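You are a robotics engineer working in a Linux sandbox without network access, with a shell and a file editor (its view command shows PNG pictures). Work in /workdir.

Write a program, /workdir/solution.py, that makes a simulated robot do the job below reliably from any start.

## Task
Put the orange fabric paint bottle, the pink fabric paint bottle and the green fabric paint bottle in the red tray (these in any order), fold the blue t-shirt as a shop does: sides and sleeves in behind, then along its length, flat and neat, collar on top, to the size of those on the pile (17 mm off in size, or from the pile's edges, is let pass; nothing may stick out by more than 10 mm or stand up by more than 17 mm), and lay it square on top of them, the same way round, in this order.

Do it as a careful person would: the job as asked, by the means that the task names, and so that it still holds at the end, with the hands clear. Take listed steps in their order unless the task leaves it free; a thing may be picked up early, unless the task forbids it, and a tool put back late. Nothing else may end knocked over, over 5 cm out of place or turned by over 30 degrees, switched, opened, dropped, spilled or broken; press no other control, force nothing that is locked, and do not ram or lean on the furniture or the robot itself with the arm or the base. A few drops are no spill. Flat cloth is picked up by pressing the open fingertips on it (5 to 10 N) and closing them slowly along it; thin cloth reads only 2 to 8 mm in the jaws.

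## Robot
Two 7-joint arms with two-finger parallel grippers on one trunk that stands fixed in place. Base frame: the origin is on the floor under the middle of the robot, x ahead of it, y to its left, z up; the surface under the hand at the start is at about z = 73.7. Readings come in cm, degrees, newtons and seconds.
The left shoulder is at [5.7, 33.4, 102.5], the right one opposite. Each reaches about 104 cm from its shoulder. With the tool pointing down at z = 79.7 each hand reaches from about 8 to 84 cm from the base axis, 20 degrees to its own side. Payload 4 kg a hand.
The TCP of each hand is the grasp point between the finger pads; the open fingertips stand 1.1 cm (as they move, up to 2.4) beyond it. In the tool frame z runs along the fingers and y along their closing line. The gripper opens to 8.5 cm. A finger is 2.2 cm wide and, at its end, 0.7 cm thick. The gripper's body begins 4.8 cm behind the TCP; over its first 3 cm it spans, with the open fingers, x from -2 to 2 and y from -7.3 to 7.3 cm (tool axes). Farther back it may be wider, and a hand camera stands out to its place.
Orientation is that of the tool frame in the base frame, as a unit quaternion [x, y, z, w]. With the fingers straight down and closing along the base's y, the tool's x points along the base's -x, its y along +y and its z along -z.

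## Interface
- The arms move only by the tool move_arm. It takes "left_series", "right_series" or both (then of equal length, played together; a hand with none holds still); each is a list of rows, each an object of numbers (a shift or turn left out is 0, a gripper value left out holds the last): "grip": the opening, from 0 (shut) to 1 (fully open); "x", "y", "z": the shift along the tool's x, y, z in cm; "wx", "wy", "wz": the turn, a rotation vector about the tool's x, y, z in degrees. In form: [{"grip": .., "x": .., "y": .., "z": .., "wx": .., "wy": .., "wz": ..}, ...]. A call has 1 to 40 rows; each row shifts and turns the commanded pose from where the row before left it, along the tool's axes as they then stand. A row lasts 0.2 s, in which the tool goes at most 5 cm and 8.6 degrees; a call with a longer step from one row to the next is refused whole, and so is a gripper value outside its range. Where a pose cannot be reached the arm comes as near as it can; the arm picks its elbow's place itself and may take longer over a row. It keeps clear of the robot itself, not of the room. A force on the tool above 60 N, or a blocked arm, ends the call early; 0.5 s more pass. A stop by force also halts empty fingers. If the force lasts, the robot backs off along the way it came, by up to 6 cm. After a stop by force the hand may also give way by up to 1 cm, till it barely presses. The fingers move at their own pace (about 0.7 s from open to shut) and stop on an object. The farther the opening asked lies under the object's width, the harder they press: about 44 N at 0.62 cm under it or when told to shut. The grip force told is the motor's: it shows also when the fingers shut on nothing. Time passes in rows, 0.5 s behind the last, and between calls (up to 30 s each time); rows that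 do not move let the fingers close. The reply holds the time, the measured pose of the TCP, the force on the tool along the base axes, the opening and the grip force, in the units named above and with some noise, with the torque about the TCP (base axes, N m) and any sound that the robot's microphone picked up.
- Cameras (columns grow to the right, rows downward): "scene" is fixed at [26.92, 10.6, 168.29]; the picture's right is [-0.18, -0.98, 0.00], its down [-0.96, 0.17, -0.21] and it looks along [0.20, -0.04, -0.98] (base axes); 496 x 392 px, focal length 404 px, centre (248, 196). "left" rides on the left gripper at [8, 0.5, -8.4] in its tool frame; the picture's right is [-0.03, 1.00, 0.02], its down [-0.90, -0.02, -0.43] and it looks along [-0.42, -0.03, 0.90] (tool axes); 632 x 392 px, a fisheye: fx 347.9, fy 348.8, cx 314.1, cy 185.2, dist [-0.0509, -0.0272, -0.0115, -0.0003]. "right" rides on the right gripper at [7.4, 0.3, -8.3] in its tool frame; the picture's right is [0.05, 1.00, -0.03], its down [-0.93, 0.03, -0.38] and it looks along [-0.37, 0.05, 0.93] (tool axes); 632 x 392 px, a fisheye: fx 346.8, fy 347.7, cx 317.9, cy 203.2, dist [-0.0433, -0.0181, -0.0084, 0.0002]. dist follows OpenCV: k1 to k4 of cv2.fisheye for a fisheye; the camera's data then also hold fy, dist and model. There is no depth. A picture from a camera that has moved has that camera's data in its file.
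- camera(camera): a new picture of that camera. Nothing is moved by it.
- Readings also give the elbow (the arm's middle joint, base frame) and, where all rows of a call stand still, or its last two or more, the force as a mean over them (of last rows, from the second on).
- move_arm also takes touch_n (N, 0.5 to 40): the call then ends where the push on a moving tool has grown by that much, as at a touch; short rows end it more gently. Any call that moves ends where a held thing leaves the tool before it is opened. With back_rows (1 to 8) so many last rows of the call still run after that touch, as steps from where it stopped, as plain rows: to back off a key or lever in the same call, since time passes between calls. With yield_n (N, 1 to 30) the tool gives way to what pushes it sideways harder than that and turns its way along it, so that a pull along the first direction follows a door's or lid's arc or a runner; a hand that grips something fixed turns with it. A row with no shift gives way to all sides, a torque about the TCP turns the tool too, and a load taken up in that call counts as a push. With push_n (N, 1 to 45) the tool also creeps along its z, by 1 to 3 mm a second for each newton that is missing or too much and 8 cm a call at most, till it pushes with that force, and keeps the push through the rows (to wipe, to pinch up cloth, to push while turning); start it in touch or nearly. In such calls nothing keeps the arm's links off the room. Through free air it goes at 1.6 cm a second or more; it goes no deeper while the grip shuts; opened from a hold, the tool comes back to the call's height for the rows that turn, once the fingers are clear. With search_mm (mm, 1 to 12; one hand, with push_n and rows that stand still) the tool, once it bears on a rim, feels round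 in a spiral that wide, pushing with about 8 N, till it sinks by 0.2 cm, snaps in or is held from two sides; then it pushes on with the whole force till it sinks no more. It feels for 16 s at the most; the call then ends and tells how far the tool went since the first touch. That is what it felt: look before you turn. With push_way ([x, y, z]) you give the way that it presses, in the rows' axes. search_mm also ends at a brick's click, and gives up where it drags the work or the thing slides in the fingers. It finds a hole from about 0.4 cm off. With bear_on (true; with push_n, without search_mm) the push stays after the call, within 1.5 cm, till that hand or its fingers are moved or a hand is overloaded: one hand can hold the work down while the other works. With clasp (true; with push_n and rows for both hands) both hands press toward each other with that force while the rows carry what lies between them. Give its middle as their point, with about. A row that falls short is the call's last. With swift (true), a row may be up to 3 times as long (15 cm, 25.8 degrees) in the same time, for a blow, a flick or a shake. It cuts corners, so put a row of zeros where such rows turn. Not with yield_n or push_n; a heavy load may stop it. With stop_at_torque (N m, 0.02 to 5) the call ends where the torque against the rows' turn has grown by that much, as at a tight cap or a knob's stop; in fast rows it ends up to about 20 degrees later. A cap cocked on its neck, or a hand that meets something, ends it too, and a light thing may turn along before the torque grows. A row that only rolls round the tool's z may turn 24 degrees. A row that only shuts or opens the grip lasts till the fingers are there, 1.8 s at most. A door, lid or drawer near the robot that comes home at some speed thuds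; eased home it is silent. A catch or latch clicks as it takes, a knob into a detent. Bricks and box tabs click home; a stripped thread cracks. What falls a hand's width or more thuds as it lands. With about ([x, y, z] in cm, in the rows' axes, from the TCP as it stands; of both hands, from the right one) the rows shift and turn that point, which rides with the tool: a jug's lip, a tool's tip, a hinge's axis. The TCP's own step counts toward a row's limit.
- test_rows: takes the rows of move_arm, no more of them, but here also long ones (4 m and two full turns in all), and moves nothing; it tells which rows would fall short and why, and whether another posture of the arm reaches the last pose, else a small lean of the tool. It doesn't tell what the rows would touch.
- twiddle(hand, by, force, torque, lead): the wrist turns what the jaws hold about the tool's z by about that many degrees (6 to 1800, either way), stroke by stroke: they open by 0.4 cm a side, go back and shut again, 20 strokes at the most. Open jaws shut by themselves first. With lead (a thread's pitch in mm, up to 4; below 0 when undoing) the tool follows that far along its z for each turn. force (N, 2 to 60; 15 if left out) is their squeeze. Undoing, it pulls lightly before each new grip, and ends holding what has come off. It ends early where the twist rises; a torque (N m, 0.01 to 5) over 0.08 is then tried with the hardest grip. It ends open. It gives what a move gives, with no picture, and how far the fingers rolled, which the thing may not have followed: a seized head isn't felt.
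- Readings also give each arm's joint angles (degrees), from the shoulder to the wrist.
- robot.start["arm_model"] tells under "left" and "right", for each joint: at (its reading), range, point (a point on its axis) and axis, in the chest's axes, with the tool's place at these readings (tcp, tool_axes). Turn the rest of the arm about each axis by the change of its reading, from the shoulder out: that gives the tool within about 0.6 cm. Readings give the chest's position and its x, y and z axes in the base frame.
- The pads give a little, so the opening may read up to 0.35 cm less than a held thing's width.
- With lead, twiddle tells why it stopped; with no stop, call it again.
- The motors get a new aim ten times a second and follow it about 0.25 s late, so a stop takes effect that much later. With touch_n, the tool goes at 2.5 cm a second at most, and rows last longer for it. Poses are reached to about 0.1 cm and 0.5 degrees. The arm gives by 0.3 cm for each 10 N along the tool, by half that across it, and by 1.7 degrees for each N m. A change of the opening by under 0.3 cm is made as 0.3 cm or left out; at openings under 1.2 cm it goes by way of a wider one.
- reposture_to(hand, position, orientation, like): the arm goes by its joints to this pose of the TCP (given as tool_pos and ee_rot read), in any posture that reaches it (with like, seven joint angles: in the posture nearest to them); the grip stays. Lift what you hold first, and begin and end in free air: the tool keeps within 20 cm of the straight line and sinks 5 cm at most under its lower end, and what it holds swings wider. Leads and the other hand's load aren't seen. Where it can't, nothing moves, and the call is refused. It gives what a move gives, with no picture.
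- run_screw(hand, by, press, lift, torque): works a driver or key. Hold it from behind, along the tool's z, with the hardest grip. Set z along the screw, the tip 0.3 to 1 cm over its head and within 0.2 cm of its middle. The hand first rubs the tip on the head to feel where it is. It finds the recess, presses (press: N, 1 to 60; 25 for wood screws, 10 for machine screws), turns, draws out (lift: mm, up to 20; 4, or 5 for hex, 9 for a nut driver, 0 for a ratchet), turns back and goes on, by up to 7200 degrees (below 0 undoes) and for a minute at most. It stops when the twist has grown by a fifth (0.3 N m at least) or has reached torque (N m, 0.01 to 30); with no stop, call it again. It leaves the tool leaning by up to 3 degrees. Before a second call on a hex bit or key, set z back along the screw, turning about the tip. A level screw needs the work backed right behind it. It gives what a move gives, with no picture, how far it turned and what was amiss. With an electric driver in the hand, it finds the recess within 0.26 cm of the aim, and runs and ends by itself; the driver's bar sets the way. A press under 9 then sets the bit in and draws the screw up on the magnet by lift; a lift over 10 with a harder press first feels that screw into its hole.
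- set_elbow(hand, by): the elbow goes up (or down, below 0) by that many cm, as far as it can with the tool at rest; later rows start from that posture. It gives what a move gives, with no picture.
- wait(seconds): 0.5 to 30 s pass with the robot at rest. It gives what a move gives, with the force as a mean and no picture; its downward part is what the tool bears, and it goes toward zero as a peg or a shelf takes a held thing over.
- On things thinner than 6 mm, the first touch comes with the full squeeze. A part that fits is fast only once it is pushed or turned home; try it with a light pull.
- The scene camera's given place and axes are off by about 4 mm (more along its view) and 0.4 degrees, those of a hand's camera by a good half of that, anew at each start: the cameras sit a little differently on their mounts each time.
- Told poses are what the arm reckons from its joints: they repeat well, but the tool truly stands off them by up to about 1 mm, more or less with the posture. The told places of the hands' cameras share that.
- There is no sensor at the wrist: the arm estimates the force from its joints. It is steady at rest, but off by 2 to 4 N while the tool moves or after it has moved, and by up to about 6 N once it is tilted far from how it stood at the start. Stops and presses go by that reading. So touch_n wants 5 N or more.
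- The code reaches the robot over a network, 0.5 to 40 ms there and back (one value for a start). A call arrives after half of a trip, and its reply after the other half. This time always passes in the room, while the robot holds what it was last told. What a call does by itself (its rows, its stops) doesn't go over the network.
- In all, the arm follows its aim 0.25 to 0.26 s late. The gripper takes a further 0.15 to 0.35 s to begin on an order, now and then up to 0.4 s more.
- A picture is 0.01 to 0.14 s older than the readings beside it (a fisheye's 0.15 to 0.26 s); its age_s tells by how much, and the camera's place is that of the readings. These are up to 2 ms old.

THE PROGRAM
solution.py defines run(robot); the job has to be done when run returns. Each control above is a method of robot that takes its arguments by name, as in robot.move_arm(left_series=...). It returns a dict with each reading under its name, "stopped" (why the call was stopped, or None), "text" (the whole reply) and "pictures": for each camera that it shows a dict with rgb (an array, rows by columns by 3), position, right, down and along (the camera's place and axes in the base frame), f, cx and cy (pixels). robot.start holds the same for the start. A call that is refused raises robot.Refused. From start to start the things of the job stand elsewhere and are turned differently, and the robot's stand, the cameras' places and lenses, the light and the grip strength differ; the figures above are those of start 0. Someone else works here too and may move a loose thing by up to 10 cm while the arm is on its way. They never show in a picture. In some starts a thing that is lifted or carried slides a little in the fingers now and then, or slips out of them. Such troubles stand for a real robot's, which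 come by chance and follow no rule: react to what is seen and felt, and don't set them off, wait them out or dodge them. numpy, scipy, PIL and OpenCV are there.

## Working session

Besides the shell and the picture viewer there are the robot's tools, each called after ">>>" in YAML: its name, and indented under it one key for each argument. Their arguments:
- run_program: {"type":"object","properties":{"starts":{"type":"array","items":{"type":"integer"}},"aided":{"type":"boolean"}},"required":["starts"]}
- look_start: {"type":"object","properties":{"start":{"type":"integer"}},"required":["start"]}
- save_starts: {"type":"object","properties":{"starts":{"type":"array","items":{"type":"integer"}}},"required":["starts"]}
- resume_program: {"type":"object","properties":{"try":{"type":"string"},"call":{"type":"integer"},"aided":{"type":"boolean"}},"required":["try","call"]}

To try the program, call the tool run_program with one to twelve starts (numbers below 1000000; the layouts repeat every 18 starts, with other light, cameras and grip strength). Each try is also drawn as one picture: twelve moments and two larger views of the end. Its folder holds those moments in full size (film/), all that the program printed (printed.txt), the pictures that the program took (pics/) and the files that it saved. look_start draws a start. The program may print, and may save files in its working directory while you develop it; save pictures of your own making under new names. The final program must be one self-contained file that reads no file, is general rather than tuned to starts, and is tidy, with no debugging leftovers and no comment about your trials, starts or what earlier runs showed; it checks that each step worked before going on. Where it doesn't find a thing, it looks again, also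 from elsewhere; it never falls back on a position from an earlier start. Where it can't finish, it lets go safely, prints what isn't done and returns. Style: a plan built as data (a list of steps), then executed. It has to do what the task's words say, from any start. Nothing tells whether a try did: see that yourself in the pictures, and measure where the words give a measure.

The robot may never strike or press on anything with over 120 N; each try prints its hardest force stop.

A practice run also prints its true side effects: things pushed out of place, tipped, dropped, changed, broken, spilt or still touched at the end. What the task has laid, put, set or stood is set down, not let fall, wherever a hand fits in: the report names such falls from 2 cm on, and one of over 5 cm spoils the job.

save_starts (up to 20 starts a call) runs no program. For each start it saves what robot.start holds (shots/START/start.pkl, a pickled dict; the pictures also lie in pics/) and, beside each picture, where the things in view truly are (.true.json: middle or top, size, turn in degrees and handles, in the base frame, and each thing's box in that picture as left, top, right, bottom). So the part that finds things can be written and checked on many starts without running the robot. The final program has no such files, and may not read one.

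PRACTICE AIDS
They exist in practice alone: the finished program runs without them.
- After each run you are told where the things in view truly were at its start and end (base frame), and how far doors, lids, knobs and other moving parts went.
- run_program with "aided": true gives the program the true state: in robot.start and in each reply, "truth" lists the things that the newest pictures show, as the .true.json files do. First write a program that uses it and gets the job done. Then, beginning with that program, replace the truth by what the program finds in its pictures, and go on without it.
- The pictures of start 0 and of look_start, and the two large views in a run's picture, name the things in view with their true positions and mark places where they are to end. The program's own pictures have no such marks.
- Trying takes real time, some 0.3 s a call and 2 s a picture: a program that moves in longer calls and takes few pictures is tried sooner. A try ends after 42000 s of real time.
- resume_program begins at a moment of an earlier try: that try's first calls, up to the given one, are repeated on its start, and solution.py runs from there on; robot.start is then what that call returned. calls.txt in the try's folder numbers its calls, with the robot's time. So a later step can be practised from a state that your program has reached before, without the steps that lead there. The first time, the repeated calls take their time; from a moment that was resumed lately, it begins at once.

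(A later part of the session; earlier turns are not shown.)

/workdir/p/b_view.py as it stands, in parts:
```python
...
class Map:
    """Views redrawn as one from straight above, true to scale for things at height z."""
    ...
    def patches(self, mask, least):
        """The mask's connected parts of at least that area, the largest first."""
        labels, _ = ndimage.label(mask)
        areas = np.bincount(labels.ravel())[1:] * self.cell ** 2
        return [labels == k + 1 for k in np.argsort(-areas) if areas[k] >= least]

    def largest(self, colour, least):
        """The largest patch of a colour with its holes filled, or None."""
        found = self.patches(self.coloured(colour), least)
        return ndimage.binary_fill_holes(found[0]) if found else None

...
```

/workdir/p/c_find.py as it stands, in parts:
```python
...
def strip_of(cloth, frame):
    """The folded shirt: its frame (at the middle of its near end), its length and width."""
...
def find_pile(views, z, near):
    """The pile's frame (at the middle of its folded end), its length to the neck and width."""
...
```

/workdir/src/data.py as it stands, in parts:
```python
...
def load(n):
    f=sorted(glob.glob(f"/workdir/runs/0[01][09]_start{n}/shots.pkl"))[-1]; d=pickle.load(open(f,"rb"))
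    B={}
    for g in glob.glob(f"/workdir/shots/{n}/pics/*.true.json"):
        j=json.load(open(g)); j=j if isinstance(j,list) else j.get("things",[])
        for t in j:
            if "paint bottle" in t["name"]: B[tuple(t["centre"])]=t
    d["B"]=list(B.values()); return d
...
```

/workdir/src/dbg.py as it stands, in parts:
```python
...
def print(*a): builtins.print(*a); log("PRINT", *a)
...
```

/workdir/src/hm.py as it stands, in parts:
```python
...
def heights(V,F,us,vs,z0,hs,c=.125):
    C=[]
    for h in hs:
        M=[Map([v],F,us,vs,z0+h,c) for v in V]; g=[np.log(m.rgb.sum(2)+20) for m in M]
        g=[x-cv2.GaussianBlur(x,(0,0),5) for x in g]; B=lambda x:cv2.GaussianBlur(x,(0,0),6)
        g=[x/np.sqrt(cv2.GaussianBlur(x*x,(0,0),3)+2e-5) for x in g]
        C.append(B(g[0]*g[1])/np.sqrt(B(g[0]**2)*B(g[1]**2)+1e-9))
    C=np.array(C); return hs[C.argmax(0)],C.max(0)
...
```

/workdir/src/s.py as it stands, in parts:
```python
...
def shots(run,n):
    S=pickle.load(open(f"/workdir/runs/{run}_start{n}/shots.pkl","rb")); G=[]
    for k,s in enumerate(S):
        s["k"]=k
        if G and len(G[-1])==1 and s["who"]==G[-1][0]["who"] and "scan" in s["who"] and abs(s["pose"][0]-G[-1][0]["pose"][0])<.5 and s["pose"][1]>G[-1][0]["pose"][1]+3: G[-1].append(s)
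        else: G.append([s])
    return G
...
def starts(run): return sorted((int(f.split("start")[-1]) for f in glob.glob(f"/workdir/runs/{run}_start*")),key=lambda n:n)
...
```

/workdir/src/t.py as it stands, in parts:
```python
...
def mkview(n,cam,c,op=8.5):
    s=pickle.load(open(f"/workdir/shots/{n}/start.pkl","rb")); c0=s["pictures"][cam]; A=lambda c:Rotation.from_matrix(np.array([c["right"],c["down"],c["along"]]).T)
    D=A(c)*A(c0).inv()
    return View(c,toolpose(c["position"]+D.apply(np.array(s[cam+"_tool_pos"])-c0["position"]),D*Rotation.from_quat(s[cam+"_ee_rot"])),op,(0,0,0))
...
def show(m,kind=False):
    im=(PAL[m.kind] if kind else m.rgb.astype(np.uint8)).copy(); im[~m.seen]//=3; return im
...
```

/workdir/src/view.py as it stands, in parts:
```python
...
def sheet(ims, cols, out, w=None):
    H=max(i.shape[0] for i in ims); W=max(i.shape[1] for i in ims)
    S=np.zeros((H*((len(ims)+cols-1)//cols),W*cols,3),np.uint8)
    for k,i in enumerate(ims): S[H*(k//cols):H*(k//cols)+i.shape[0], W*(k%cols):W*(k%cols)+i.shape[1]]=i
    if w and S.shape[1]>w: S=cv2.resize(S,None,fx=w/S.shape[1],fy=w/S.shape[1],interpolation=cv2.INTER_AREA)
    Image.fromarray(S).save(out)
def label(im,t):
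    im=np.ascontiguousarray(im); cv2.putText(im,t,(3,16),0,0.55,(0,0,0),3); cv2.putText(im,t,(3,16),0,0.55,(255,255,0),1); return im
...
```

```bash
cd /workdir && sed -n 800,1160p solution.py
```

```text
        arms.holding = False
        arms.go(hand, arms.aim[hand], grip=5.2)
        arms.rise([hand], self.table + 15, pace=3)

    def stand_up(self, fallen, others):
        """Turn a fallen bottle upright if there is room by its cap; else lay it where there is."""
        arms, hand = self.arms, self.bottle_hand

        def room(place):
            return room_round([place - (0, 3), place + (0, 25)], others, 11)

        def grip(height, yaw, slant):
            pose = pose_of(fallen.origin, self.table + height, yaw, -slant * fallen.u)
            pose[:3] += turn_of(pose).apply([0, 0, 0.9])
            return pose

        turn = (270 - fallen.yaw) % 360 - 180
        beside = self.tray.local(fallen.origin)[1] > self.tray_size[1] / 2 + 4
        if abs(turn) < 25 and beside and room(fallen.origin) > 9:
            if self.take_bottle(grip(BOTTLE_RADIUS, -270 - turn, 55)) and arms.go(
                    hand, grip(5, -270 - turn, 55), grip(5, -90 - turn, 35), pace=2):
                arms.go(hand, grip(2.4, -90 - turn, 35), pace=0.2, touch_n=8)
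        else:
            spot = max((self.tray.point(u, self.tray_size[1] / 2 + v) for v in (10, 15, 20)
                        for u in (0, 6, -6, 12)), key=room)
            yaw = closing_yaw(fallen.v, easy_yaw(hand, fallen.origin) - turn / 2)
            height = BOTTLE_RADIUS + 0.3 * self.in_tray(fallen.origin)
            if self.take_bottle(reachable(hand, grip(height, yaw, 0)), 4.8):
                self.carry_bottle(spot, yaw + turn, others)
        self.leave_bottle()

    # ---- handling cloth

    def pinch(self, bites, opening):
        """Press the open fingertips on the cloth and shut the outer finger against the inner.

        bites gives for each hand the inner finger's place, the way out to the other finger,
        the lean and the yaw to keep near. Returns whether all hands hold cloth.
        """
        arms, approach, closing = self.arms, {}, {}
        shut = shares(int(np.ceil(opening / 0.5)))
        for hand, (inner, out, lean, near) in bites.items():
            pose = pose_of(inner + out * opening / 2, self.table, closing_yaw(out, near), lean)
            pose = reachable(hand, pose, across(out), 0.5)
            pose = moved(pose, up=corner_drop(pose, opening) + 0.15)
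            approach[hand] = [reachable(hand, moved(pose, up=14), spare=0.5),
                              *(moved(pose, up=up) for up in (7, 3, 1.2, 0.3, 0))]
            closing[hand] = [moved(pose, -out * (opening / 2 - 0.15) * share)
                             for share in (0.2 * shut[0], *shut, 1 + 0.01 * shut[0])]
        arms.play(approach, opening)
        arms.play(closing, [*opening * (1 - shut), 0, 0], push_n=7)
        arms.holding = all(arms.opening(hand) > 0.06 for hand in bites)
        if not arms.holding:
            self.let_go(list(bites), np.zeros(2), opening)
        return arms.holding

    def swing(self, ends, count, rise=0.65):
        """Carry what the hands hold along an arc to these poses."""
        paths = {}
        for hand, end in ends.items():
            start, paths[hand] = self.arms.aim[hand], []
            height = rise * np.linalg.norm((end - start)[:2]) / 2
            for share in shares(count):
                eased = 0.25 * (1 - np.cos(np.pi * share)) + 0.5 * share
                pose = start + (end - start) * np.repeat([eased, share], 3)
                pose = moved(pose, up=height * np.sin(np.pi * share))
                paths[hand].append(reachable(hand, pose, spare=0.5))
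        self.arms.play(paths)

    def let_go(self, hands, away, opening=2.2, up=0.0):
        """Open a little and brush off over the edge that was held, so that it lies down."""
        arms = self.arms
        arms.holding = False
        arms.play({hand: [moved(arms.aim[hand], away * share, up * share + lift) for share, lift in
                          ((0, 0), (0.3, 0), (0.65, 0), (1, 0), (1, 4.4), (1, 8.8))]
                   for hand in hands}, opening)

    def stroke(self, start, way, z, yaw):
        """Hold the cloth down with one fingertip while the other strokes it flat."""
        arms = self.arms
        pose = pose_of(start, z, closing_yaw(way, yaw), 1.5 * way)
        pose = reachable("right", pose, across(way))

        def spread(opening, up=0.0):
            return moved(pose, way * opening / 2, drawn_back(opening) + up)

        openings = [1.3, 1.3, 2.4, 3.5, 4.6, 5.7, 6.7, 7.6, WIDE, WIDE]
        lagging = [opening + 0.01 * k for k, opening in enumerate([1.35] + openings[:-1])]
        arms.go("right", *(spread(1.3, up) for up in (7, 3, 1, 0)), grip=1.3)
        arms.go("right", *map(spread, lagging), grip=openings, push_n=5)
        arms.rise(["right"], self.table + 15)

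    def brush(self, tip, out, depth):
        """Sweep a turned-over flap back to where its tip belongs."""
        start, end = tip - (2 * depth + 2) * out, tip + 1.5 * out
        yaw = closing_yaw(across(out), easy_yaw("right", start))
        low = self.table + 0.75 + drawn_back(2.5)
        poses = [reachable("right", pose_of(place, z, yaw), out) for place, z in
                 ((start, low + 13), (start, low), (end, low), (end, low + 13))]
        poses = [moved(pose, up=corner_drop(pose, 2.5)) for pose in poses]
        self.arms.go("right", poses[0], moved(poses[1], up=2), grip=2.5)
        self.arms.go("right", *poses[1:], pace=2)

    # ---- folding

    def smooth(self):
        """Brush open what lies turned over, and stroke out what is rucked."""
        strokes = 0
        for _ in range(9):
            flap = find_flap(self.see_shirt(), self.table, self.shirt, self.scale)
            if flap is None:
                return
            tip, out, depth = flap
            if depth > 4:
                self.brush(tip, out, depth)
            elif strokes < 3:
                strokes += 1
                spine = self.shirt.point(np.clip(self.shirt.local(tip)[0], 12, 34), 0)
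                out = unit(out + 2 * unit(tip - spine))
                self.stroke(tip - 8 * out, out, self.table + 0.2, easy_yaw("right", tip))
            else:
                return
        raise Trouble("the shirt does not lie flat")

    def crease(self, side, slack):
        """The line along which a side is folded in; it leaves the hem narrower than the chest."""
        half = self.pile_width / 2 + slack
        return Frame(self.shirt.point(0, side * (half - 0.75)), self.shirt.yaw + side * 1.9)

    def fold_side(self, side):
        """Fold one side (1: left, -1: right) in by the corner of its hem."""
        for _ in range(3):
            self.see_shirt(self.scale)
            out = side * self.shirt.v
            inner = self.shirt.point(2, side * (self.scale * CUT["hem"][1] - 2.9))
            if not self.pinch({"right": (inner, out, -5 * out, easy_yaw("right", inner))}, 3.3):
                continue
            held = self.arms.aim["right"]
            end = pose_of(self.crease(side, 0.8).mirror(held), self.table + 1.5, held[3], 20 * out)
            self.swing({"right": reachable("right", end)}, 8)
            self.let_go(["right"], -3 * out)
            u, v = self.shirt.local(self.see_cloth(self.shirt, (22, 16 * side), 0.3, apart=0)).T
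            if not np.any((u < 6) & (side * v > self.pile_width / 2 + 2.5)):
                return
        raise Trouble("the hem's corner does not stay folded in")

    def fold_sleeve(self, side):
        """Fold a sleeve and its shoulder in by the cuff, and stroke the cuff flat."""
        crease = self.crease(side, 0.65)
        flat_top = self.shirt.point(*np.multiply(CUT["cuff top"], (self.scale, side * self.scale)))
        flat_out = unit(self.shirt.way(*np.subtract(CUT["cuff top"], CUT["shoulder"]) * (1, side)))
        top = crease.mirror(flat_top)
        way = crease.mirror(flat_top + flat_out) - top
        down = -side * across(way)
        end = top + 2.3 * down - 4.9 * way
        for _ in range(4):
            cloth = self.see_cloth(self.shirt, (22, 16 * side), 0.3, apart=0)
            corner, out = cuff_of(cloth, self.shirt, side)
            if side * self.shirt.local(corner)[1] < self.pile_width / 2 + 6:
                return
            inner = corner + 2.0 * side * across(out) - 4.75 * out
            near = easy_yaw("right", inner) + 25 * side
            if self.pinch({"right": (inner, out, (0, 0), near)}, 3.3):
                yaw = closing_yaw(way, self.arms.aim["right"][3] - 80 * side)
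                z = self.table + (1.5 if side > 0 else 1.9)
                self.swing({"right": reachable("right", pose_of(end, z, yaw, -10 * way))}, 13)
                self.let_go(["right"], 4 * way)
                self.stroke(end - 4.4 * way + 2.6 * down, way, self.table + 0.6, yaw)
        raise Trouble("the sleeve does not stay folded in")

    def fold_length(self):
        """Fold the shirt in half, after drawing it off if it lies too near for the arm."""
        for _ in range(5):
            strip, length, _ = strip_of(self.see_cloth(self.shirt, (22, 0), 0.8), self.shirt)
            if length < self.pile_length + 5:
                return
            nearest = pose_of(strip.point(1.2, -5.2), self.table, 0, strip.way(7, -10))
            cramped = next(by for by in range(60)
                           if stretch("right", moved(nearest, by * strip.u)) > 26.5)
            if cramped:
                self.draw_away(strip, length, cramped + 1.5)
            else:
                self.turn_up_hem(strip, length)
        raise Trouble("the hem does not stay folded up")

    def draw_away(self, strip, length, by):
        """Draw the shirt away from the robot by the back of its collar."""
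        inner = strip.point(length - 2.6, 0)
        if self.pinch({"right": (inner, strip.u, -3 * strip.u, easy_yaw("right", inner))}, 3.3):
            held = self.arms.aim["right"]
            self.arms.go("right", moved(held, strip.u, 0.8), moved(held, by * strip.u, 0.8), pace=2)
            self.let_go(["right"], 3.5 * strip.u)
            self.shirt = Frame(strip.point(by, 0), strip.yaw)

    def turn_up_hem(self, strip, length):
        """Take the hem in both hands and lay it just short of the collar."""
        arms, sides = self.arms, {"left": 1, "right": -1}
        yaws = {"left": strip.yaw - 90, "right": strip.yaw - 270}
        arms.play({hand: [pose_of(strip.point(6, 20 * side), self.table + 20, yaws[hand])]
                   for hand, side in sides.items()})
        bite = pose_of(strip.point(1.2, -5.2), self.table, 0, strip.way(7, 6))
        leans = {"right": reachable("right", bite, strip.v, 0.5)[4:]}
        leans["left"] = strip.way(7, min(-6, leans["right"] @ strip.v - 5))
        if self.pinch({hand: (strip.point(3.3, 5.2 * side), -strip.u, leans[hand], yaws[hand])
                       for hand, side in sides.items()}, 4.2):
            ends = {}
            for hand, side in sides.items():
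                end = pose_of(strip.point(length - 4.2, 5.2 * side), self.table + 2.1, yaws[hand],
                              strip.way(0, -10 * side))
                end = reachable(hand, end)
                ends[hand] = moved(end, up=corner_drop(end, 2.4))
            self.swing(ends, 16, 0.6)
            self.let_go(HANDS, 4.5 * strip.u, 2.4, -0.4)
        arms.play({hand: [moved(arms.aim[hand], strip.way(-3, 8 * side), 8)]
                   for hand, side in sides.items()}, WIDE)
        self.park("left")

    # ---- stacking

    def laying_yaw(self):
        return closing_yaw(self.pile.u, easy_yaw("right", self.pile.origin))

    def lay_on_pile(self):
        """Take the shirt from the table and turn it round, so that its front comes on top."""
        self.see_pile()
        for _ in range(3):
            packet, _, _ = strip_of(self.see_cloth(self.shirt, (30, 0), 1.2, 24), self.shirt)
            easy = easy_yaw("right", packet.origin)
            yaw = easy + (self.laying_yaw() + packet.yaw - self.pile.yaw - easy) % 360 - 180
            if self.take_packet(packet, yaw, self.table, 0.85):
                self.draw_out(packet, 3.3)
                return
        raise Trouble("the folded shirt cannot be picked up")

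    def take_packet(self, packet, yaw, floor, drop):
        """Pinch the folded end: one fingertip stays on top, the other slides up, lower by drop."""
        arms, opening = self.arms, 8.0

        def closing(gap):
            tilt = min(7, np.degrees(np.arcsin(min(1, drop / gap))))
            z = floor + 0.8 + (0.5 - gap / 2) * np.sin(np.radians(tilt))
            return pose_of(packet.point(opening - 1.2 - gap / 2, 0), z, yaw, tilt * packet.u)

        approach = [moved(closing(opening), up=up) for up in (14, 5, 2, 0.5, -drawn_back(opening))]
        gaps = np.maximum(opening - 0.5 * np.arange(18), 0)
        slide = [moved(closing(max(0.9, gap)), 0.005 * (k + 1) * packet.u,
                       -0.2 * drawn_back(opening) - 0.8 * drawn_back(gap))
                 for k, gap in enumerate(gaps)]
        arms.go("right", *approach, grip=opening)
        arms.go("right", *slide, grip=list(np.maximum(gaps - 0.5, 0)), push_n=7)
        arms.holding = arms.opening("right") > 0.5
        if not arms.holding:
            self.let_go(["right"], np.zeros(2), opening)
        return arms.holding

    def draw_out(self, packet, beyond):
        """Lift the held shirt till it hangs beyond the pile's collar, and draw it over the pile."""
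        arms, pile, top, yaw = self.arms, self.pile, self.table + PILE_HEIGHT, self.laying_yaw()
        held, hang = arms.aim["right"], self.pile_length - 5.1
        lift = [pose_of(held[:2] + 10 * (1 - np.cos(turn)) * packet.u, held[2] + 17 * np.sin(turn),
                        held[3], held[4:] * np.cos(turn) ** 2)
                for turn in np.radians([8, 20, 35, 50, 70, 90])]
        lift.append(pose_of(lift[-1], top + hang + 6, held[3]))
        foot = self.pile_length + beyond
        path = [pose_of(pile.point(foot + 2.4, 0), top + hang + 6, yaw),
                pose_of(pile.point(foot + 1.9, 0), top + hang - 0.9, yaw)]
        for share in shares(12):
            u = foot - (hang + 3) * (np.sin(share * np.pi / 2) + share) / 2
            z = top + 1.5 + (hang - 2.4) * (np.cos(share * np.pi / 2) + 1 - share) / 2
            path.append(pose_of(pile.point(u, 0), z, yaw, 15 * share * pile.u))
        path = [reachable("right", pose, spare=0.5) for pose in path]
        if not (arms.go("right", *lift, path[0]) and arms.go("right", *path[1:], pace=3.5)):
            raise Trouble("the folded shirt slipped from the fingers")
        self.unroll(path[-1])

    def unroll(self, end):
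        """Open toward the folded end and brush off over it."""
        arms, away = self.arms, -self.pile.u
        arms.holding = False
        openings = [2.0, 3.3, 4.6, 5.9, 7.2, WIDE, WIDE, WIDE]
        lagging = [1.1, 1.2] + openings[:-2]
        arms.go("right", *(moved(end, away * (gap - 1) / 2, 0.5) for gap in lagging), grip=openings)
        arms.go("right", *(moved(end, away * (3.75 + back), up) for back, up in
                           ((0.5, 1.2), (3, 1.0), (6, 0.3), (8, 0.3), (8, 4), (8, 9))), pace=2)

    def pat(self):
        """Pat the folded end down, then the chest and collar."""
        top = self.table + PILE_HEIGHT
        laid, _ = self.see_laid()
        yaw = closing_yaw(laid.v, easy_yaw("right", laid.origin))
        dip = ((1, 7), (0.75, 3.5), (0.3, 1.5), (0, 0.8), (0, 0.8), (0, 3), (0, 7))
        for u, v, slide, opening in PATS:
            poses = [pose_of(laid.point(u + slide * ahead, v), top + up - drawn_back(opening), yaw)
                     for ahead, up in dip]
            self.arms.go("right", *poses, grip=opening)

    def square_up(self):
        """Check the shirt against the pile's edges, and lay it anew if it is too far off."""
        laid, off = self.see_laid()
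        for limit in (0.7 * LET_PASS, LET_PASS):
            if off < limit:
                return
            yaw = closing_yaw(laid.u, self.laying_yaw())
            if self.take_packet(laid, yaw, self.table + PILE_HEIGHT, 0.4):
                self.draw_out(laid, 2.9)
            self.pat()
            laid, off = self.see_laid()
        if off > LET_PASS:
            raise Trouble(f"the shirt lies {off:.1f} cm off the pile's edges")

    def withdraw(self):
        """Set down whatever is held, let go and take both hands clear."""
        arms = self.arms
        for hand in HANDS:
            if arms.holding and arms.opening(hand) < 5:
                low = moved(arms.aim[hand], up=self.table + 2 - arms.aim[hand][2])
                arms.go(hand, low, touch_n=8)
                arms.go(hand, arms.aim[hand], grip=5.5)
        arms.holding = False
        for hand in HANDS:
            arms.rise([hand], self.table + 20)


PLAN = [
    ("find the table's height", Job.feel_table, ()),
    ("put the orange bottle in the tray", Job.stow, ("orange",)),
    ("put the pink bottle in the tray", Job.stow, ("orange", "pink")),
    ("put the green bottle in the tray", Job.stow, ("orange", "pink", "green")),
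    ("take the left hand clear", Job.park, ("left",)),
    ("measure the pile", Job.see_pile, ()),
    ("calibrate the right camera", Job.calibrate, ()),
    ("spread the shirt flat", Job.smooth, ()),
    ("fold in the left side", Job.fold_side, (1,)),
    ("fold in the left sleeve", Job.fold_sleeve, (1,)),
    ("fold in the right side", Job.fold_side, (-1,)),
    ("fold in the right sleeve", Job.fold_sleeve, (-1,)),
    ("fold the shirt along its length", Job.fold_length, ()),
    ("lay the shirt on the pile", Job.lay_on_pile, ()),
    ("pat the shirt flat", Job.pat, ()),
    ("see that the shirt lies square on the pile", Job.square_up, ()),
]


def run(robot):
    job = Job(robot)
    for number, (_, step, arguments) in enumerate(PLAN):
        try:
            step(job, *arguments)
        except Exception as trouble:  # whatever stops a step, the hands still have to let go
            left = "; ".join(name for name, _, _ in PLAN[number:])
            print(f"Stopped: {trouble}. Not done: {left}")
            break
    try:
        job.withdraw()
    except (Trouble, robot.Refused) as trouble:
        print(f"The hands may not be clear: {trouble}")
```

>>> run_program:
  starts: [3006,3007]

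```text
start 3006: the program ran to its end; ended at 499 s after 259 calls; force stops 0; side effects: none; picture: runs/029_start3006/film.png
truly, at the start (base frame, cm): fabric paint bottle middle [41.4, 22.6, 78.2], turned -169.0 degrees; red tray top [56.2, 20.8, 74.1], turned -84.0 degrees; fabric paint bottle middle [39.6, 10.8, 78.2], turned -84.0 degrees; fabric paint bottle middle [45.0, 16.5, 78.2], turned -98.0 degrees; blue t-shirt middle [63.0, -8.2, 74.0], its own corners (two of the hem, then the upper outer ends) [[42.3, -28.0, 73.9], [38.8, 5.0, 73.9], [72.4, 17.1, 73.9], [66.5, -17.3, 76.2]], the middle of its top edge [83.5, -7.1, 73.9], 97% lying open; bottle tray middle [56.2, 20.8, 74.8], turned -84.0 degrees
truly, at the end (base frame, cm): fabric paint bottle middle [59.3, 24.1, 78.7], turned 148.0 degrees; red tray top [56.3, 20.8, 74.1], turned -84.0 degrees; fabric paint bottle middle [51.1, 23.6, 78.6], turned -103.0 degrees; fabric paint bottle middle [55.4, 17.8, 78.7], turned -57.0 degrees; blue t-shirt middle [68.8, -51.5, 78.2], its own corners (two of the hem, then the upper outer ends) [[78.5, -50.9, 79.0], [78.7, -52.5, 78.9], [71.8, -45.6, 78.8], [72.8, -56.1, 78.1]], the middle of its top edge [79.8, -50.4, 79.1], 27% lying open; folded yellow t-shirt middle [71.3, -50.6, 74.5]; bottle tray middle [56.3, 20.8, 74.8], turned -84.0 degrees

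start 3007: the program ran to its end; ended at 425 s after 217 calls; force stops 0; side effects: none; picture: runs/029_start3007/film.png
truly, at the start (base frame, cm): fabric paint bottle middle [27.2, 15.5, 77.9], turned -88.0 degrees; red tray top [46.5, 12.1, 73.7], turned -94.0 degrees; fabric paint bottle middle [33.9, 14.5, 77.9], turned -78.0 degrees; fabric paint bottle middle [34.2, 2.8, 77.9], turned -78.0 degrees; blue t-shirt middle [48.7, -18.7, 73.6], its own corners (two of the hem, then the upper outer ends) [[25.0, -32.8, 74.7], [26.5, -0.8, 73.5], [61.7, 5.9, 73.6], [58.6, -44.5, 73.6]], the middle of its top edge [68.9, -19.9, 73.5], 100% lying open; bottle tray middle [46.5, 12.1, 74.5], turned -94.0 degrees
truly, at the end (base frame, cm): fabric paint bottle middle [50.4, 14.7, 78.3], turned -99.0 degrees; red tray top [46.5, 12.1, 73.7], turned -94.0 degrees; fabric paint bottle middle [42.0, 15.2, 78.3], turned -103.0 degrees; fabric paint bottle middle [45.4, 9.5, 78.3], turned -20.0 degrees; blue t-shirt middle [38.4, -56.5, 78.2], its own corners (two of the hem, then the upper outer ends) [[48.0, -56.1, 78.2], [48.2, -58.4, 77.9], [42.0, -49.9, 78.6], [41.2, -63.1, 78.4]], the middle of its top edge [50.1, -56.4, 77.6], 26% lying open; folded white t-shirt middle [40.3, -56.7, 76.1]; folded yellow t-shirt middle [40.9, -56.1, 74.3]; bottle tray middle [46.5, 12.1, 74.5], turned -94.0 degrees
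```

```bash
cd /workdir && ls runs | tail -8 && for d in runs/029_*; do echo $d; ls $d; cat $d/printed.txt; ls $d/pics | tail -6; ls $d/film; done
```

```text
022_start1033
022_start1034
022_start1035
022_start1036
022_start1039
022_start14
029_start3006
029_start3007
runs/029_start3006
calls.txt
film
film.png
pics
printed.txt
solution.py
288_right.json
288_right.png
300_right.json
300_right.png
302_right.json
302_right.png
00_0s.png
01_29s.png
02_54s.png
03_78s.png
04_101s.png
05_128s.png
06_168s.png
07_210s.png
08_263s.png
09_329s.png
10_410s.png
11_499s.png
runs/029_start3007
calls.txt
film
film.png
pics
printed.txt
solution.py
242_right.json
242_right.png
254_right.json
254_right.png
256_right.json
256_right.png
00_0s.png
01_32s.png
02_49s.png
03_76s.png
04_98s.png
05_119s.png
06_149s.png
07_183s.png
08_230s.png
09_294s.png
10_349s.png
11_425s.png
```

View /workdir/runs/029_start3006/film.png

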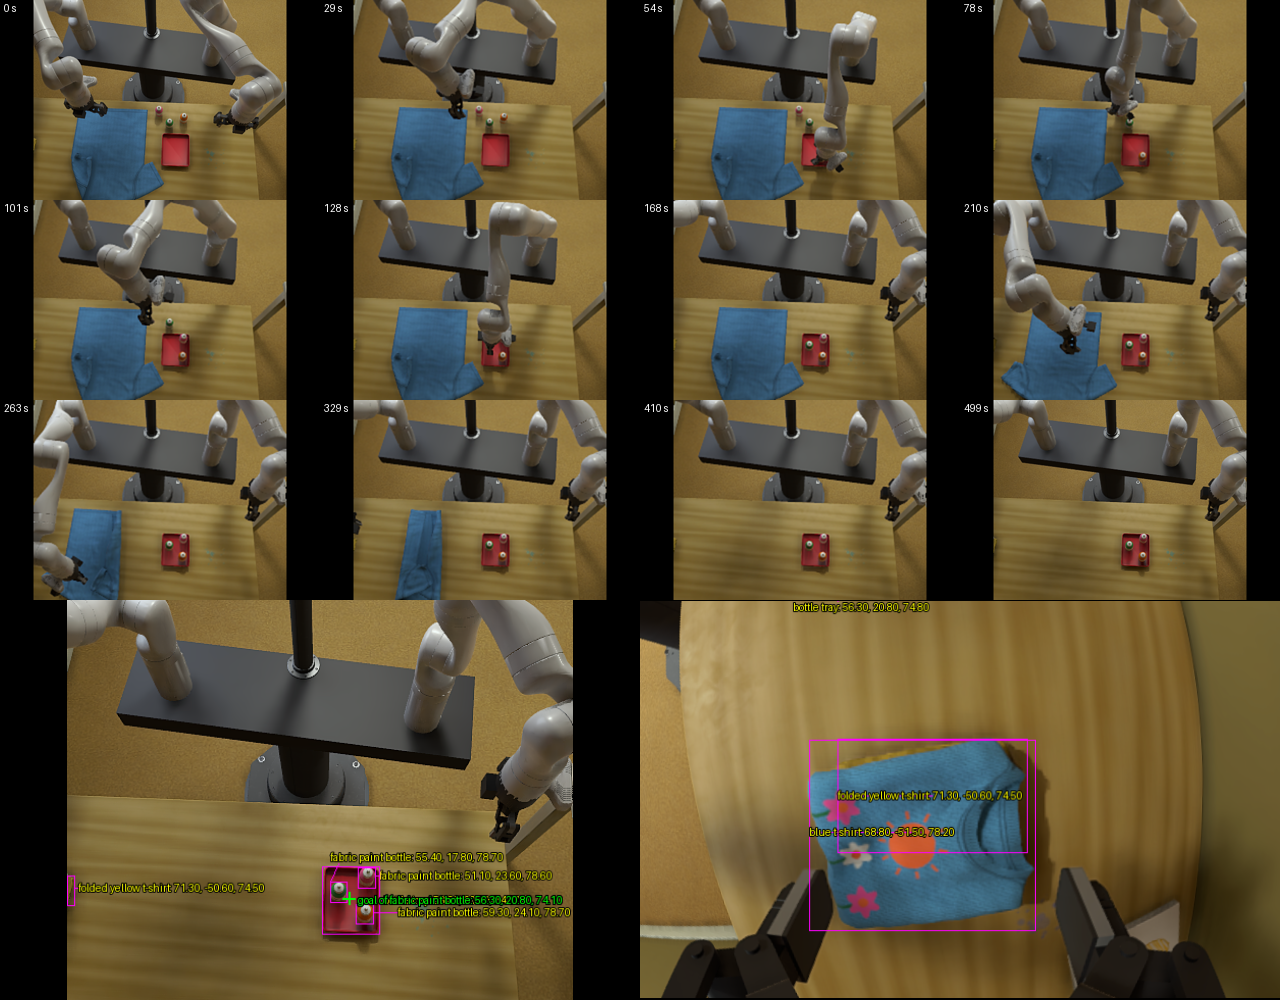

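View /workdir/runs/029_start3007/film.png

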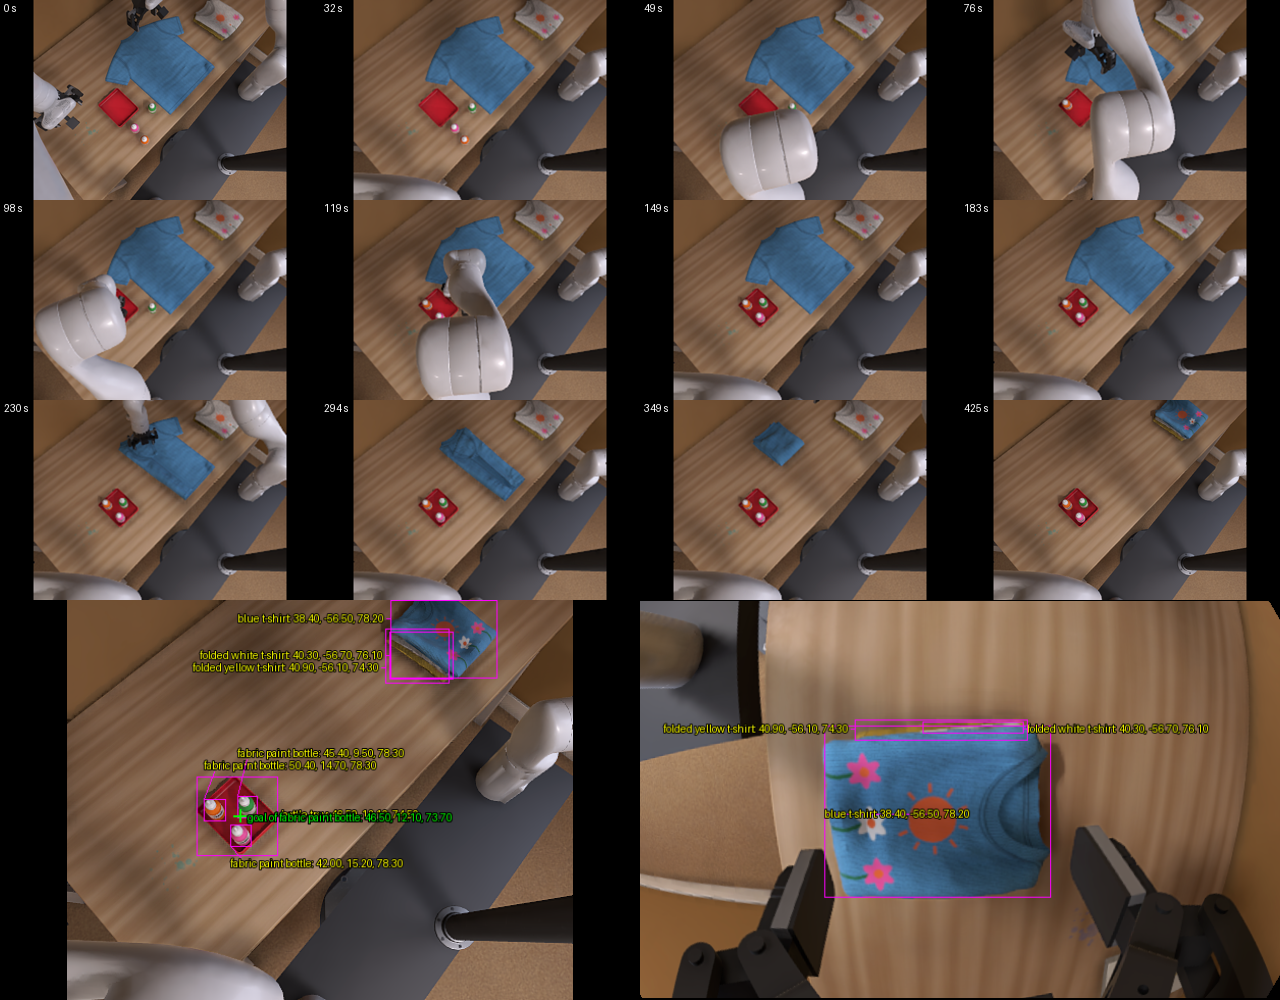

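```bash
cd /workdir; cat src/e.py; echo ------; cat src/hm.py; echo ------; cat src/r.py; echo ------; cat src/t.py; echo -----; cat runs/029_start3006/pics/302_right.json; tail -12 runs/029_start3006/calls.txt | cut -c1-400; head -16 runs/029_start3006/calls.txt | cut -c1-400; ls runs/029_start3006/pics | grep png | tr '\n' ' '
```

```text
"""e.py RUN...: edges of the laid shirt in the pile frame (pictures) + truth, for each square_up look"""
from s import *
def T(s,name): return next((t for t in s["truth"] or [] if name in t["name"]),None)
for run in sys.argv[1:]:
  for n in starts(run):
    A=shots(run,n); w=None
    for g in A:
      s=g[-1]; w=T(s,"white") or w
      if not re.search("square_up/see_laid",g[0]["who"]): continue
      V=views(g); F=Frame(*s["pile"]); L,W=s["size"]
      ms=[Map([v],F,(-6,30),(-16,16),s["z"]+5.2,0.1) for v in V]
      m=np.all([x.largest("blue",60)|~x.seen for x in ms],axis=0)&np.any([x.seen for x in ms],axis=0)
      m=ms[0].patches(m,60)[0]; u,v=ms[0].u[m],ms[0].v[m]; o=""; t=T(s,"blue"); f=lambda p:"%.1f,%.1f"%tuple(F.local(p))
      if t: o="| neck %s hem %s mid %s wh %s top %.1f"%(f(t["neck"]),f(np.mean(t["own_corners"][:2],0)),f(t["centre"]),f(w["centre"]),t["top_z"]-s["z"]-4)
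      print(n,"%.1fx%.1f"%(np.ptp(u),np.ptp(v)),"out nose %+.1f col %+.1f r %+.1f l %+.1f"%(-0.7-u.min(),u.max()-21.6,-9.3-v.min(),v.max()-9.3),o)
------
from s import *
def heights(V,F,us,vs,z0,hs,c=.125):
    C=[]
    for h in hs:
        M=[Map([v],F,us,vs,z0+h,c) for v in V]; g=[np.log(m.rgb.sum(2)+20) for m in M]
        g=[x-cv2.GaussianBlur(x,(0,0),5) for x in g]; B=lambda x:cv2.GaussianBlur(x,(0,0),6)
        g=[x/np.sqrt(cv2.GaussianBlur(x*x,(0,0),3)+2e-5) for x in g]
        C.append(B(g[0]*g[1])/np.sqrt(B(g[0]**2)*B(g[1]**2)+1e-9))
    C=np.array(C); return hs[C.argmax(0)],C.max(0)
if __name__=="__main__":
    ims=[]
    for n in sys.argv[2].split(","):
        g=[g for g in shots(sys.argv[1],n) if "see_laid" in g[0]["who"] or "view_pile" in g[0]["who"]][int(sys.argv[3])]; s=g[-1]; V=views(g)
        H,c=heights(V,Frame(*s["pile"]),(-4,26),(-13,13),s["z"]+4,np.arange(-4.2,4.5,.2))
        im=cv2.applyColorMap(np.uint8(np.clip(H/4,0,1)*255),cv2.COLORMAP_JET)[...,::-1].copy(); im[c<.35]=0
        ims.append(label(flip(im),"%s med %.1f"%(n,np.median(H[50:180,50:160]))))
    sheet(ims,6,"/workdir/v/b.png",1300)
------
"""r.py RUN...: one result line per start, from the truth of the harness's shots"""
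from s import *
def T(s,name): return next((t for t in s["truth"] or [] if name in t["name"]),None)
for run in sys.argv[1:]:
  for n in starts(run):
    S=[s for g in shots(run,n) for s in g]; L=open(f"/workdir/runs/{run}_start{n}/log.txt").read()
    c=lambda p:len(re.findall(p,L))
    o="%4d L%-2d up%d hov%d br%d+%d dr%d pin%d/%d/%d pk%d !%d"%(n,n%18,c(r"stand_up/leave_bottle")//2,c(r"SHOT.*hover"),c(r"brush r")//2,c(r"smooth/stroke r.*push"),c(r"draw_away r.*push"),c(r"fold_side/pinch r.*push"),c(r"sleeve/pinch r.*push"),c(r"length/pinch r.*push"),c(r"take_packet r.*push"),c(r"!!")-c(r"!!.*as was asked"))
    f=lambda F,p:"%.1f,%.1f"%tuple(F.local(p))
    k=[s for s in S if "fold_length" in s["who"] and T(s,"blue")]
    if k:
        t=T(k[-1],"blue"); F=Frame(t["neck"][:2],k[-1]["shirt"][1]); h=F.local(t["own_corners"][:2]); o+=" | hem %.1f,%.1f top %.1f"%(*h.mean(0),t["top_z"]-k[-1]["z"])
    k=[s for s in S if "pat" in s["who"] and T(s,"blue")]
    if k:
        s=k[-1]; t=T(s,"blue"); F=Frame(*s["pile"]); w=T(s,"white") or [T(x,"white") for x in S if T(x,"white")][-1]
        o+=" | neck %s hem %s mid %s wh %s top %s"%(f(F,t["neck"]),f(F,np.mean(t["own_corners"][:2],0)),f(F,t["centre"]),f(F,w["centre"]),"/".join("%.1f"%(T(x,"blue")["top_z"]-x["z"]-4) for x in k[3::2]))
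    print(o,*[l[6:70] for l in L.splitlines() if l.startswith(("PRINT","CRASH"))][-2:])
------
from data import *
for f in sorted(glob.glob("/workdir/p/[a-e]_*.py")): exec(compile(open(f).read(),f,"exec"))
def toolpose(pos,r):
    z=r.apply([0,0,1]); lean=unit(z[:2])*np.degrees(np.arctan2(np.linalg.norm(z[:2]),-z[2]))
    yaw=heading(-(Rotation.from_rotvec([lean[1],-lean[0],0],degrees=True).inv()*r).apply([1,0,0]))
    return np.array([*(pos+TIP*z),yaw,*lean])
def mkview(n,cam,c,op=8.5):
    s=pickle.load(open(f"/workdir/shots/{n}/start.pkl","rb")); c0=s["pictures"][cam]; A=lambda c:Rotation.from_matrix(np.array([c["right"],c["down"],c["along"]]).T)
    D=A(c)*A(c0).inv()
    return View(c,toolpose(c["position"]+D.apply(np.array(s[cam+"_tool_pos"])-c0["position"]),D*Rotation.from_quat(s[cam+"_ee_rot"])),op,(0,0,0))
def sv(n,d,tag,cam): return mkview(n,cam,[c for t,k,c in d["shots"] if (t,k)==(tag,cam)][0])
PAL=np.array([(150,130,100),(255,255,255),(0,100,255),(0,200,0),(255,100,200),(255,140,0),(200,0,0)],np.uint8)
def show(m,kind=False):
    im=(PAL[m.kind] if kind else m.rgb.astype(np.uint8)).copy(); im[~m.seen]//=3; return im
flip=lambda im: np.ascontiguousarray(im[::-1,::-1])
-----
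{"position": [69.24, -40.23, 114.38], "right": [0.9928, -0.0315, 0.1148], "down": [-0.0516, -0.983, 0.1762], "along": [0.1074, -0.1808, -0.9776], "f": 359.8, "cx": 310.0, "cy": 193.2, "fy": 360.8, "dist": [-0.013, -0.0176, -0.0034, -0.0006], "model": "fisheye", "age_s": 0.192}248 476.6 s move_arm
249 479.8 s move_arm
250 482.6 s move_arm
251 484.7 s move_arm
252 486.8 s move_arm
253 489.2 s move_arm
254 490.1 s move_arm
255 495.5 s reposture_to
256 497.1 s move_arm
257 497.2 s camera
258 498.8 s move_arm
259 498.8 s camera
1 5.0 s reposture_to
2 8.4 s reposture_to
3 9.3 s move_arm
4 9.3 s camera
5 11.5 s move_arm
6 11.5 s camera
7 14.2 s move_arm
8 17.2 s move_arm
9 20.8 s move_arm
10 22.1 s move_arm
11 25.4 s reposture_to
12 25.4 s camera
13 29.1 s reposture_to
14 30.0 s move_arm
15 30.0 s camera
16 31.7 s move_arm
000_left.png 000_right.png 000_scene.png 005_right.png 007_right.png 015_left.png 019_left.png 021_left.png 024_left.png 043_left.png 045_left.png 049_left.png 051_left.png 054_left.png 074_left.png 076_left.png 080_left.png 082_left.png 085_left.png 103_left.png 105_left.png 110_right.png 112_right.png 116_right.png 118_right.png 121_right.png 125_right.png 129_right.png 131_right.png 138_right.png 140_right.png 147_right.png 150_right.png 157_right.png 159_right.png 162_right.png 164_right.png 174_right.png 177_right.png 188_right.png 192_right.png 194_right.png 203_right.png 206_right.png 218_right.png 221_right.png 223_right.png 235_right.png 237_right.png 240_right.png 242_right.png 245_right.png 247_right.png 259_right.png 261_right.png 273_right.png 275_right.png 286_right.png 288_right.png 300_right.png 302_right.png 
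```

```bash
cd /workdir/src && cat s.py | head -50; cat data.py | head -30; python3 - <<'E'
from s import *
for n in starts("022")[:6]:
    S=[s for g in shots("022",n) for s in g]
    def T(name): return next(t for s in S for t in (s["truth"] or []) if name in t["name"])
    print(n,"z %.2f"%S[-1]["z"],T("red tray"),T("white"))
E
```

```text
"""s.py RUN starts|all COLS spec...   spec = regex of step path[@index][:mode]; modes raw, s (shirt frame), p (pile frame), k (packet); scans are merged"""
from t import *
import re
def shots(run,n):
    S=pickle.load(open(f"/workdir/runs/{run}_start{n}/shots.pkl","rb")); G=[]
    for k,s in enumerate(S):
        s["k"]=k
        if G and len(G[-1])==1 and s["who"]==G[-1][0]["who"] and "scan" in s["who"] and abs(s["pose"][0]-G[-1][0]["pose"][0])<.5 and s["pose"][1]>G[-1][0]["pose"][1]+3: G[-1].append(s)
        else: G.append([s])
    return G
def views(g): return [View({**s["pic"],"rgb":cv2.imdecode(s["pic"]["rgb"],1)},s["pose"],s["op"],s.get("off",(0,0,0))) for s in g]
def starts(run): return sorted((int(f.split("start")[-1]) for f in glob.glob(f"/workdir/runs/{run}_start*")),key=lambda n:n)
def draw(g,mode):
    s=g[-1]; V=views(g)
    if mode=="raw": return cv2.imdecode(s["pic"]["rgb"],1)
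    if mode=="raw0": return cv2.imdecode(g[0]["pic"]["rgb"],1)
    f,us,vs,h,c={"s":("shirt",(-4,48),(-28,28),.3,.16),"t":("shirt",(-4,48),(-15,15),.8,.125),"k":("shirt",(8,48),(-14,14),1.2,.1),"p":("pile",(-4,26),(-14,14),5.5,.1)}[mode]
    m=Map(V,Frame(*s[f]),us,vs,s["z"]+h,c); im=show(m); P=lambda u,v:(int((v-vs[0])/c),int((u-us[0])/c))
    if mode=="p": L,W=s["size"]; cv2.rectangle(im,P(0,-W/2),P(L,W/2),(255,255,0),1)
    else:
        for u in range(0,50,10):
            for v in (-18,-9,0,9,18): cv2.circle(im,P(u,v),1,(255,255,0),-1)
    return flip(im)
if __name__=="__main__":
    run=sys.argv[1]; ims=[]
    for n in (starts(run) if sys.argv[2]=="all" else sys.argv[2].split(",")):
        G=shots(run,n)
        for sp in sys.argv[4:]:
            sp,mode=(sp.split(":")+["raw"])[:2]; pat,idx=(sp.split("@")+[None])[:2]
            gs=[g for g in G if re.search(pat,g[0]["who"])]
            if idx is not None:
                try: gs=[gs[int(idx)]]
                except IndexError: ims.append(np.zeros((9,9,3),np.uint8)); continue
            ims+=[label(draw(g,mode),"%s #%d"%(n,g[-1]["k"])) for g in gs]
    cols=int(sys.argv[3]); rows=[ims[i:i+cols] for i in range(0,len(ims),cols)]; R=[]
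    for r in rows:
        H=max(i.shape[0] for i in r); R.append(np.hstack([np.pad(i,((0,H-i.shape[0]),(0,2),(0,0))) for i in r]))
    W=max(r.shape[1] for r in R); sheet([np.vstack([np.pad(r,((0,2),(0,W-r.shape[1]),(0,0))) for r in R])],1,"/workdir/v/a.png",1750)
from view import *
import json
LAY=[0,1,2,3,4,5,6,7,8,9,10,29,12,13,14,15,16,17]
def load(n):
    f=sorted(glob.glob(f"/workdir/runs/0[01][09]_start{n}/shots.pkl"))[-1]; d=pickle.load(open(f,"rb"))
    B={}
    for g in glob.glob(f"/workdir/shots/{n}/pics/*.true.json"):
        j=json.load(open(g)); j=j if isinstance(j,list) else j.get("things",[])
        for t in j:
            if "paint bottle" in t["name"]: B[tuple(t["centre"])]=t
    d["B"]=list(B.values()); return d
def tray(d): return [t for n,t in d["T"].items() if "tray" in n and "centre" in t] or [t for n,t in d["T"].items() if "tray" in n]
def allpics():
    """(start, layout data, tag, picture)"""
    Ls=[load(n) for n in LAY]
    for n,d in zip(LAY,Ls):
        for t,cam,c in d["shots"]: yield n,d,t+cam[0],c
    for f in sorted(glob.glob("/workdir/shots/*/start.pkl"),key=lambda f:(len(f),f)):
        n=int(f.split("/")[-2]); s=pickle.load(open(f,"rb"))
        for cam in ("left","right"): yield n,Ls[n%18],"s"+cam[0],s["pictures"][cam]
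14 z 74.54 {'name': 'red tray', 'top': [59.2, 13.8, 74.9], 'size': [10.7, 13.7], 'yaw': -96.0} {'name': 'folded white t-shirt', 'centre': [53.3, -62.7, 77.5], 'corners': [[44.0, -72.1, 77.4], [57.5, -75.4, 77.4], [64.4, -56.3, 78.0], [46.4, -52.0, 78.2]], 'top_z': 78.6}
1009 z 73.37 {'name': 'red tray', 'top': [46.5, 12.1, 73.7], 'size': [11.0, 13.9], 'yaw': -94.0} {'name': 'folded white t-shirt', 'centre': [40.3, -56.7, 76.3], 'corners': [[29.0, -49.9, 76.2], [29.0, -63.8, 76.2], [49.1, -66.1, 76.8], [49.2, -47.5, 77.0]], 'top_z': 77.4}
1010 z 75.01 {'name': 'red tray', 'top': [48.7, 8.0, 75.4], 'size': [11.7, 14.1], 'yaw': -97.0} {'name': 'folded white t-shirt', 'centre': [48.2, -67.4, 77.9], 'corners': [[39.7, -57.1, 77.9], [40.2, -77.3, 78.5], [58.6, -74.9, 78.7], [53.5, -55.2, 77.9]], 'top_z': 79.0}
1012 z 73.13 {'name': 'red tray', 'top': [60.2, 7.0, 73.5], 'size': [11.3, 13.8], 'yaw': -96.0} {'name': 'folded white t-shirt', 'centre': [60.6, -62.1, 76.1], 'corners': [[49.2, -55.4, 76.0], [49.4, -69.3, 76.0], [69.6, -71.3, 76.6], [69.3, -52.7, 76.8]], 'top_z': 77.2}
1024 z 73.38 {'name': 'red tray', 'top': [47.1, 18.2, 73.8], 'size': [10.8, 13.3], 'yaw': -89.0} {'name': 'folded white t-shirt', 'centre': [47.2, -51.6, 76.3], 'corners': [[35.8, -44.9, 76.3], [35.9, -58.8, 76.2], [56.1, -60.9, 76.9], [55.9, -42.3, 77.1]], 'top_z': 77.4}
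1031 z 74.04 {'name': 'red tray', 'top': [53.7, 1.7, 74.4], 'size': [11.9, 14.0], 'yaw': -93.0} {'name': 'folded white t-shirt', 'centre': [39.4, -73.9, 77.0], 'corners': [[26.1, -72.9, 76.9], [41.0, -86.7, 77.5], [52.0, -71.8, 77.7], [34.4, -61.7, 76.9]], 'top_z': 78.1}
```

>>> save_starts:
  starts: [3006,3007]

```text
shots/3006: start.pkl, pics/000_scene.true.json, pics/000_right.true.json, pics/000_left.true.json
shots/3007: start.pkl, pics/000_scene.true.json, pics/000_right.true.json, pics/000_left.true.json
```

```bash
cd /workdir/src && cat > j.py <<'E'
"""j.py RUN [starts]: judge final-build tries from pics/ (needs save_starts for the table height) -> v/a.png"""
from hm import *
def pic(f):
    c=json.load(open(f[:-3]+"json")); c["rgb"]=cv2.imread(f)[...,::-1]; c["position"]=np.array(c["position"]); return c
def table(n):
    for g in glob.glob(f"/workdir/shots/{n}/pics/*.true.json"):
        j=json.load(open(g)); j=j if isinstance(j,list) else j.get("things",[])
        for t in j:
            if t["name"]=="red tray": return t["top"][2]-.37
def judge(run,n):
    z=table(n); fs=sorted(glob.glob(f"/workdir/runs/{run}_start{n}/pics/*_right.png"))[1:]
    V=[mkview(n,"right",pic(f)) for f in fs]
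    near=np.mean([v.place[:2] for v in V[-2:]],0)
    for k in range(len(V)-2,0,-1):
        a,b=V[k-1],V[k]
        if abs(np.linalg.norm(a.place-b.place)-8)<2.5 and np.linalg.norm((a.place+b.place)[:2]/2-near)<12:
            P=find_pile([a,b],z+4,near-(0,4))
            if P: break
    F,L,W=P; looks=(len(V)-k-3)//2; before=[a,b]; V=V[-2:]
    ms=[Map([v],F,(-5,27),(-14,14),z+5.2,.1) for v in V]
    m=np.all([x.largest("blue",60)|~x.seen for x in ms],axis=0)&np.any([x.seen for x in ms],axis=0)
    m=ms[0].patches(m,60)[0]; u,v=ms[0].u[m],ms[0].v[m]
    laid,l,w=strip_of(ms[0].places[m],F)
    H,c=heights(V,F,(-5,27),(-14,14),z+4,np.arange(-4.2,4.6,.2),.1); ok=ndimage.binary_erosion(m,iterations=6)&(c>.45)
    print(n,"L%-2d"%(n%18),"looks %d"%looks,"size %.1fx%.1f"%(np.ptp(u),np.ptp(v)),"turn %+.1f"%(laid.yaw-F.yaw),
      "| out: fold %+.1f collar %+.1f r %+.1f l %+.1f"%(-0.7-u.min(),u.max()-21.6,-9.3-v.min(),v.max()-9.3),
      "| height med %.1f p99 %.1f (%d%%)"%(np.median(H[ok]),np.percentile(H[ok],99),100*ok.sum()/m.sum()),open(f"/workdir/runs/{run}_start{n}/printed.txt").read()[:120])
    im=show(Map(V,F,(-5,27),(-14,14),z+5.5,.1)); Q=lambda u,v:(int((v+14)*10),int((u+5)*10))
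    cv2.rectangle(im,Q(-.7,-9.3),Q(21.6,9.3),(255,255,0),1)
    return label(flip(im),str(n))
if __name__=="__main__":
    run=sys.argv[1]; ns=[int(x) for x in sys.argv[2:]] or starts(run)
    sheet([judge(run,n) for n in ns],min(6,len(ns)),"/workdir/v/a.png",1700 if len(ns)>3 else 600)
E
time python3 j.py 029
```

```text
3006 L0  looks 4 size 21.6x18.7 turn +0.1 | out: fold +0.0 collar -0.7 r -0.1 l +0.2 | height med 0.8 p99 1.8 (80%) 
3007 L1  looks 2 size 23.3x17.6 turn -0.7 | out: fold +0.7 collar +0.3 r -0.4 l -0.6 | height med 2.4 p99 3.2 (75%) 
real	0m10.390s
user	0m10.364s
sys	0m0.100s
```

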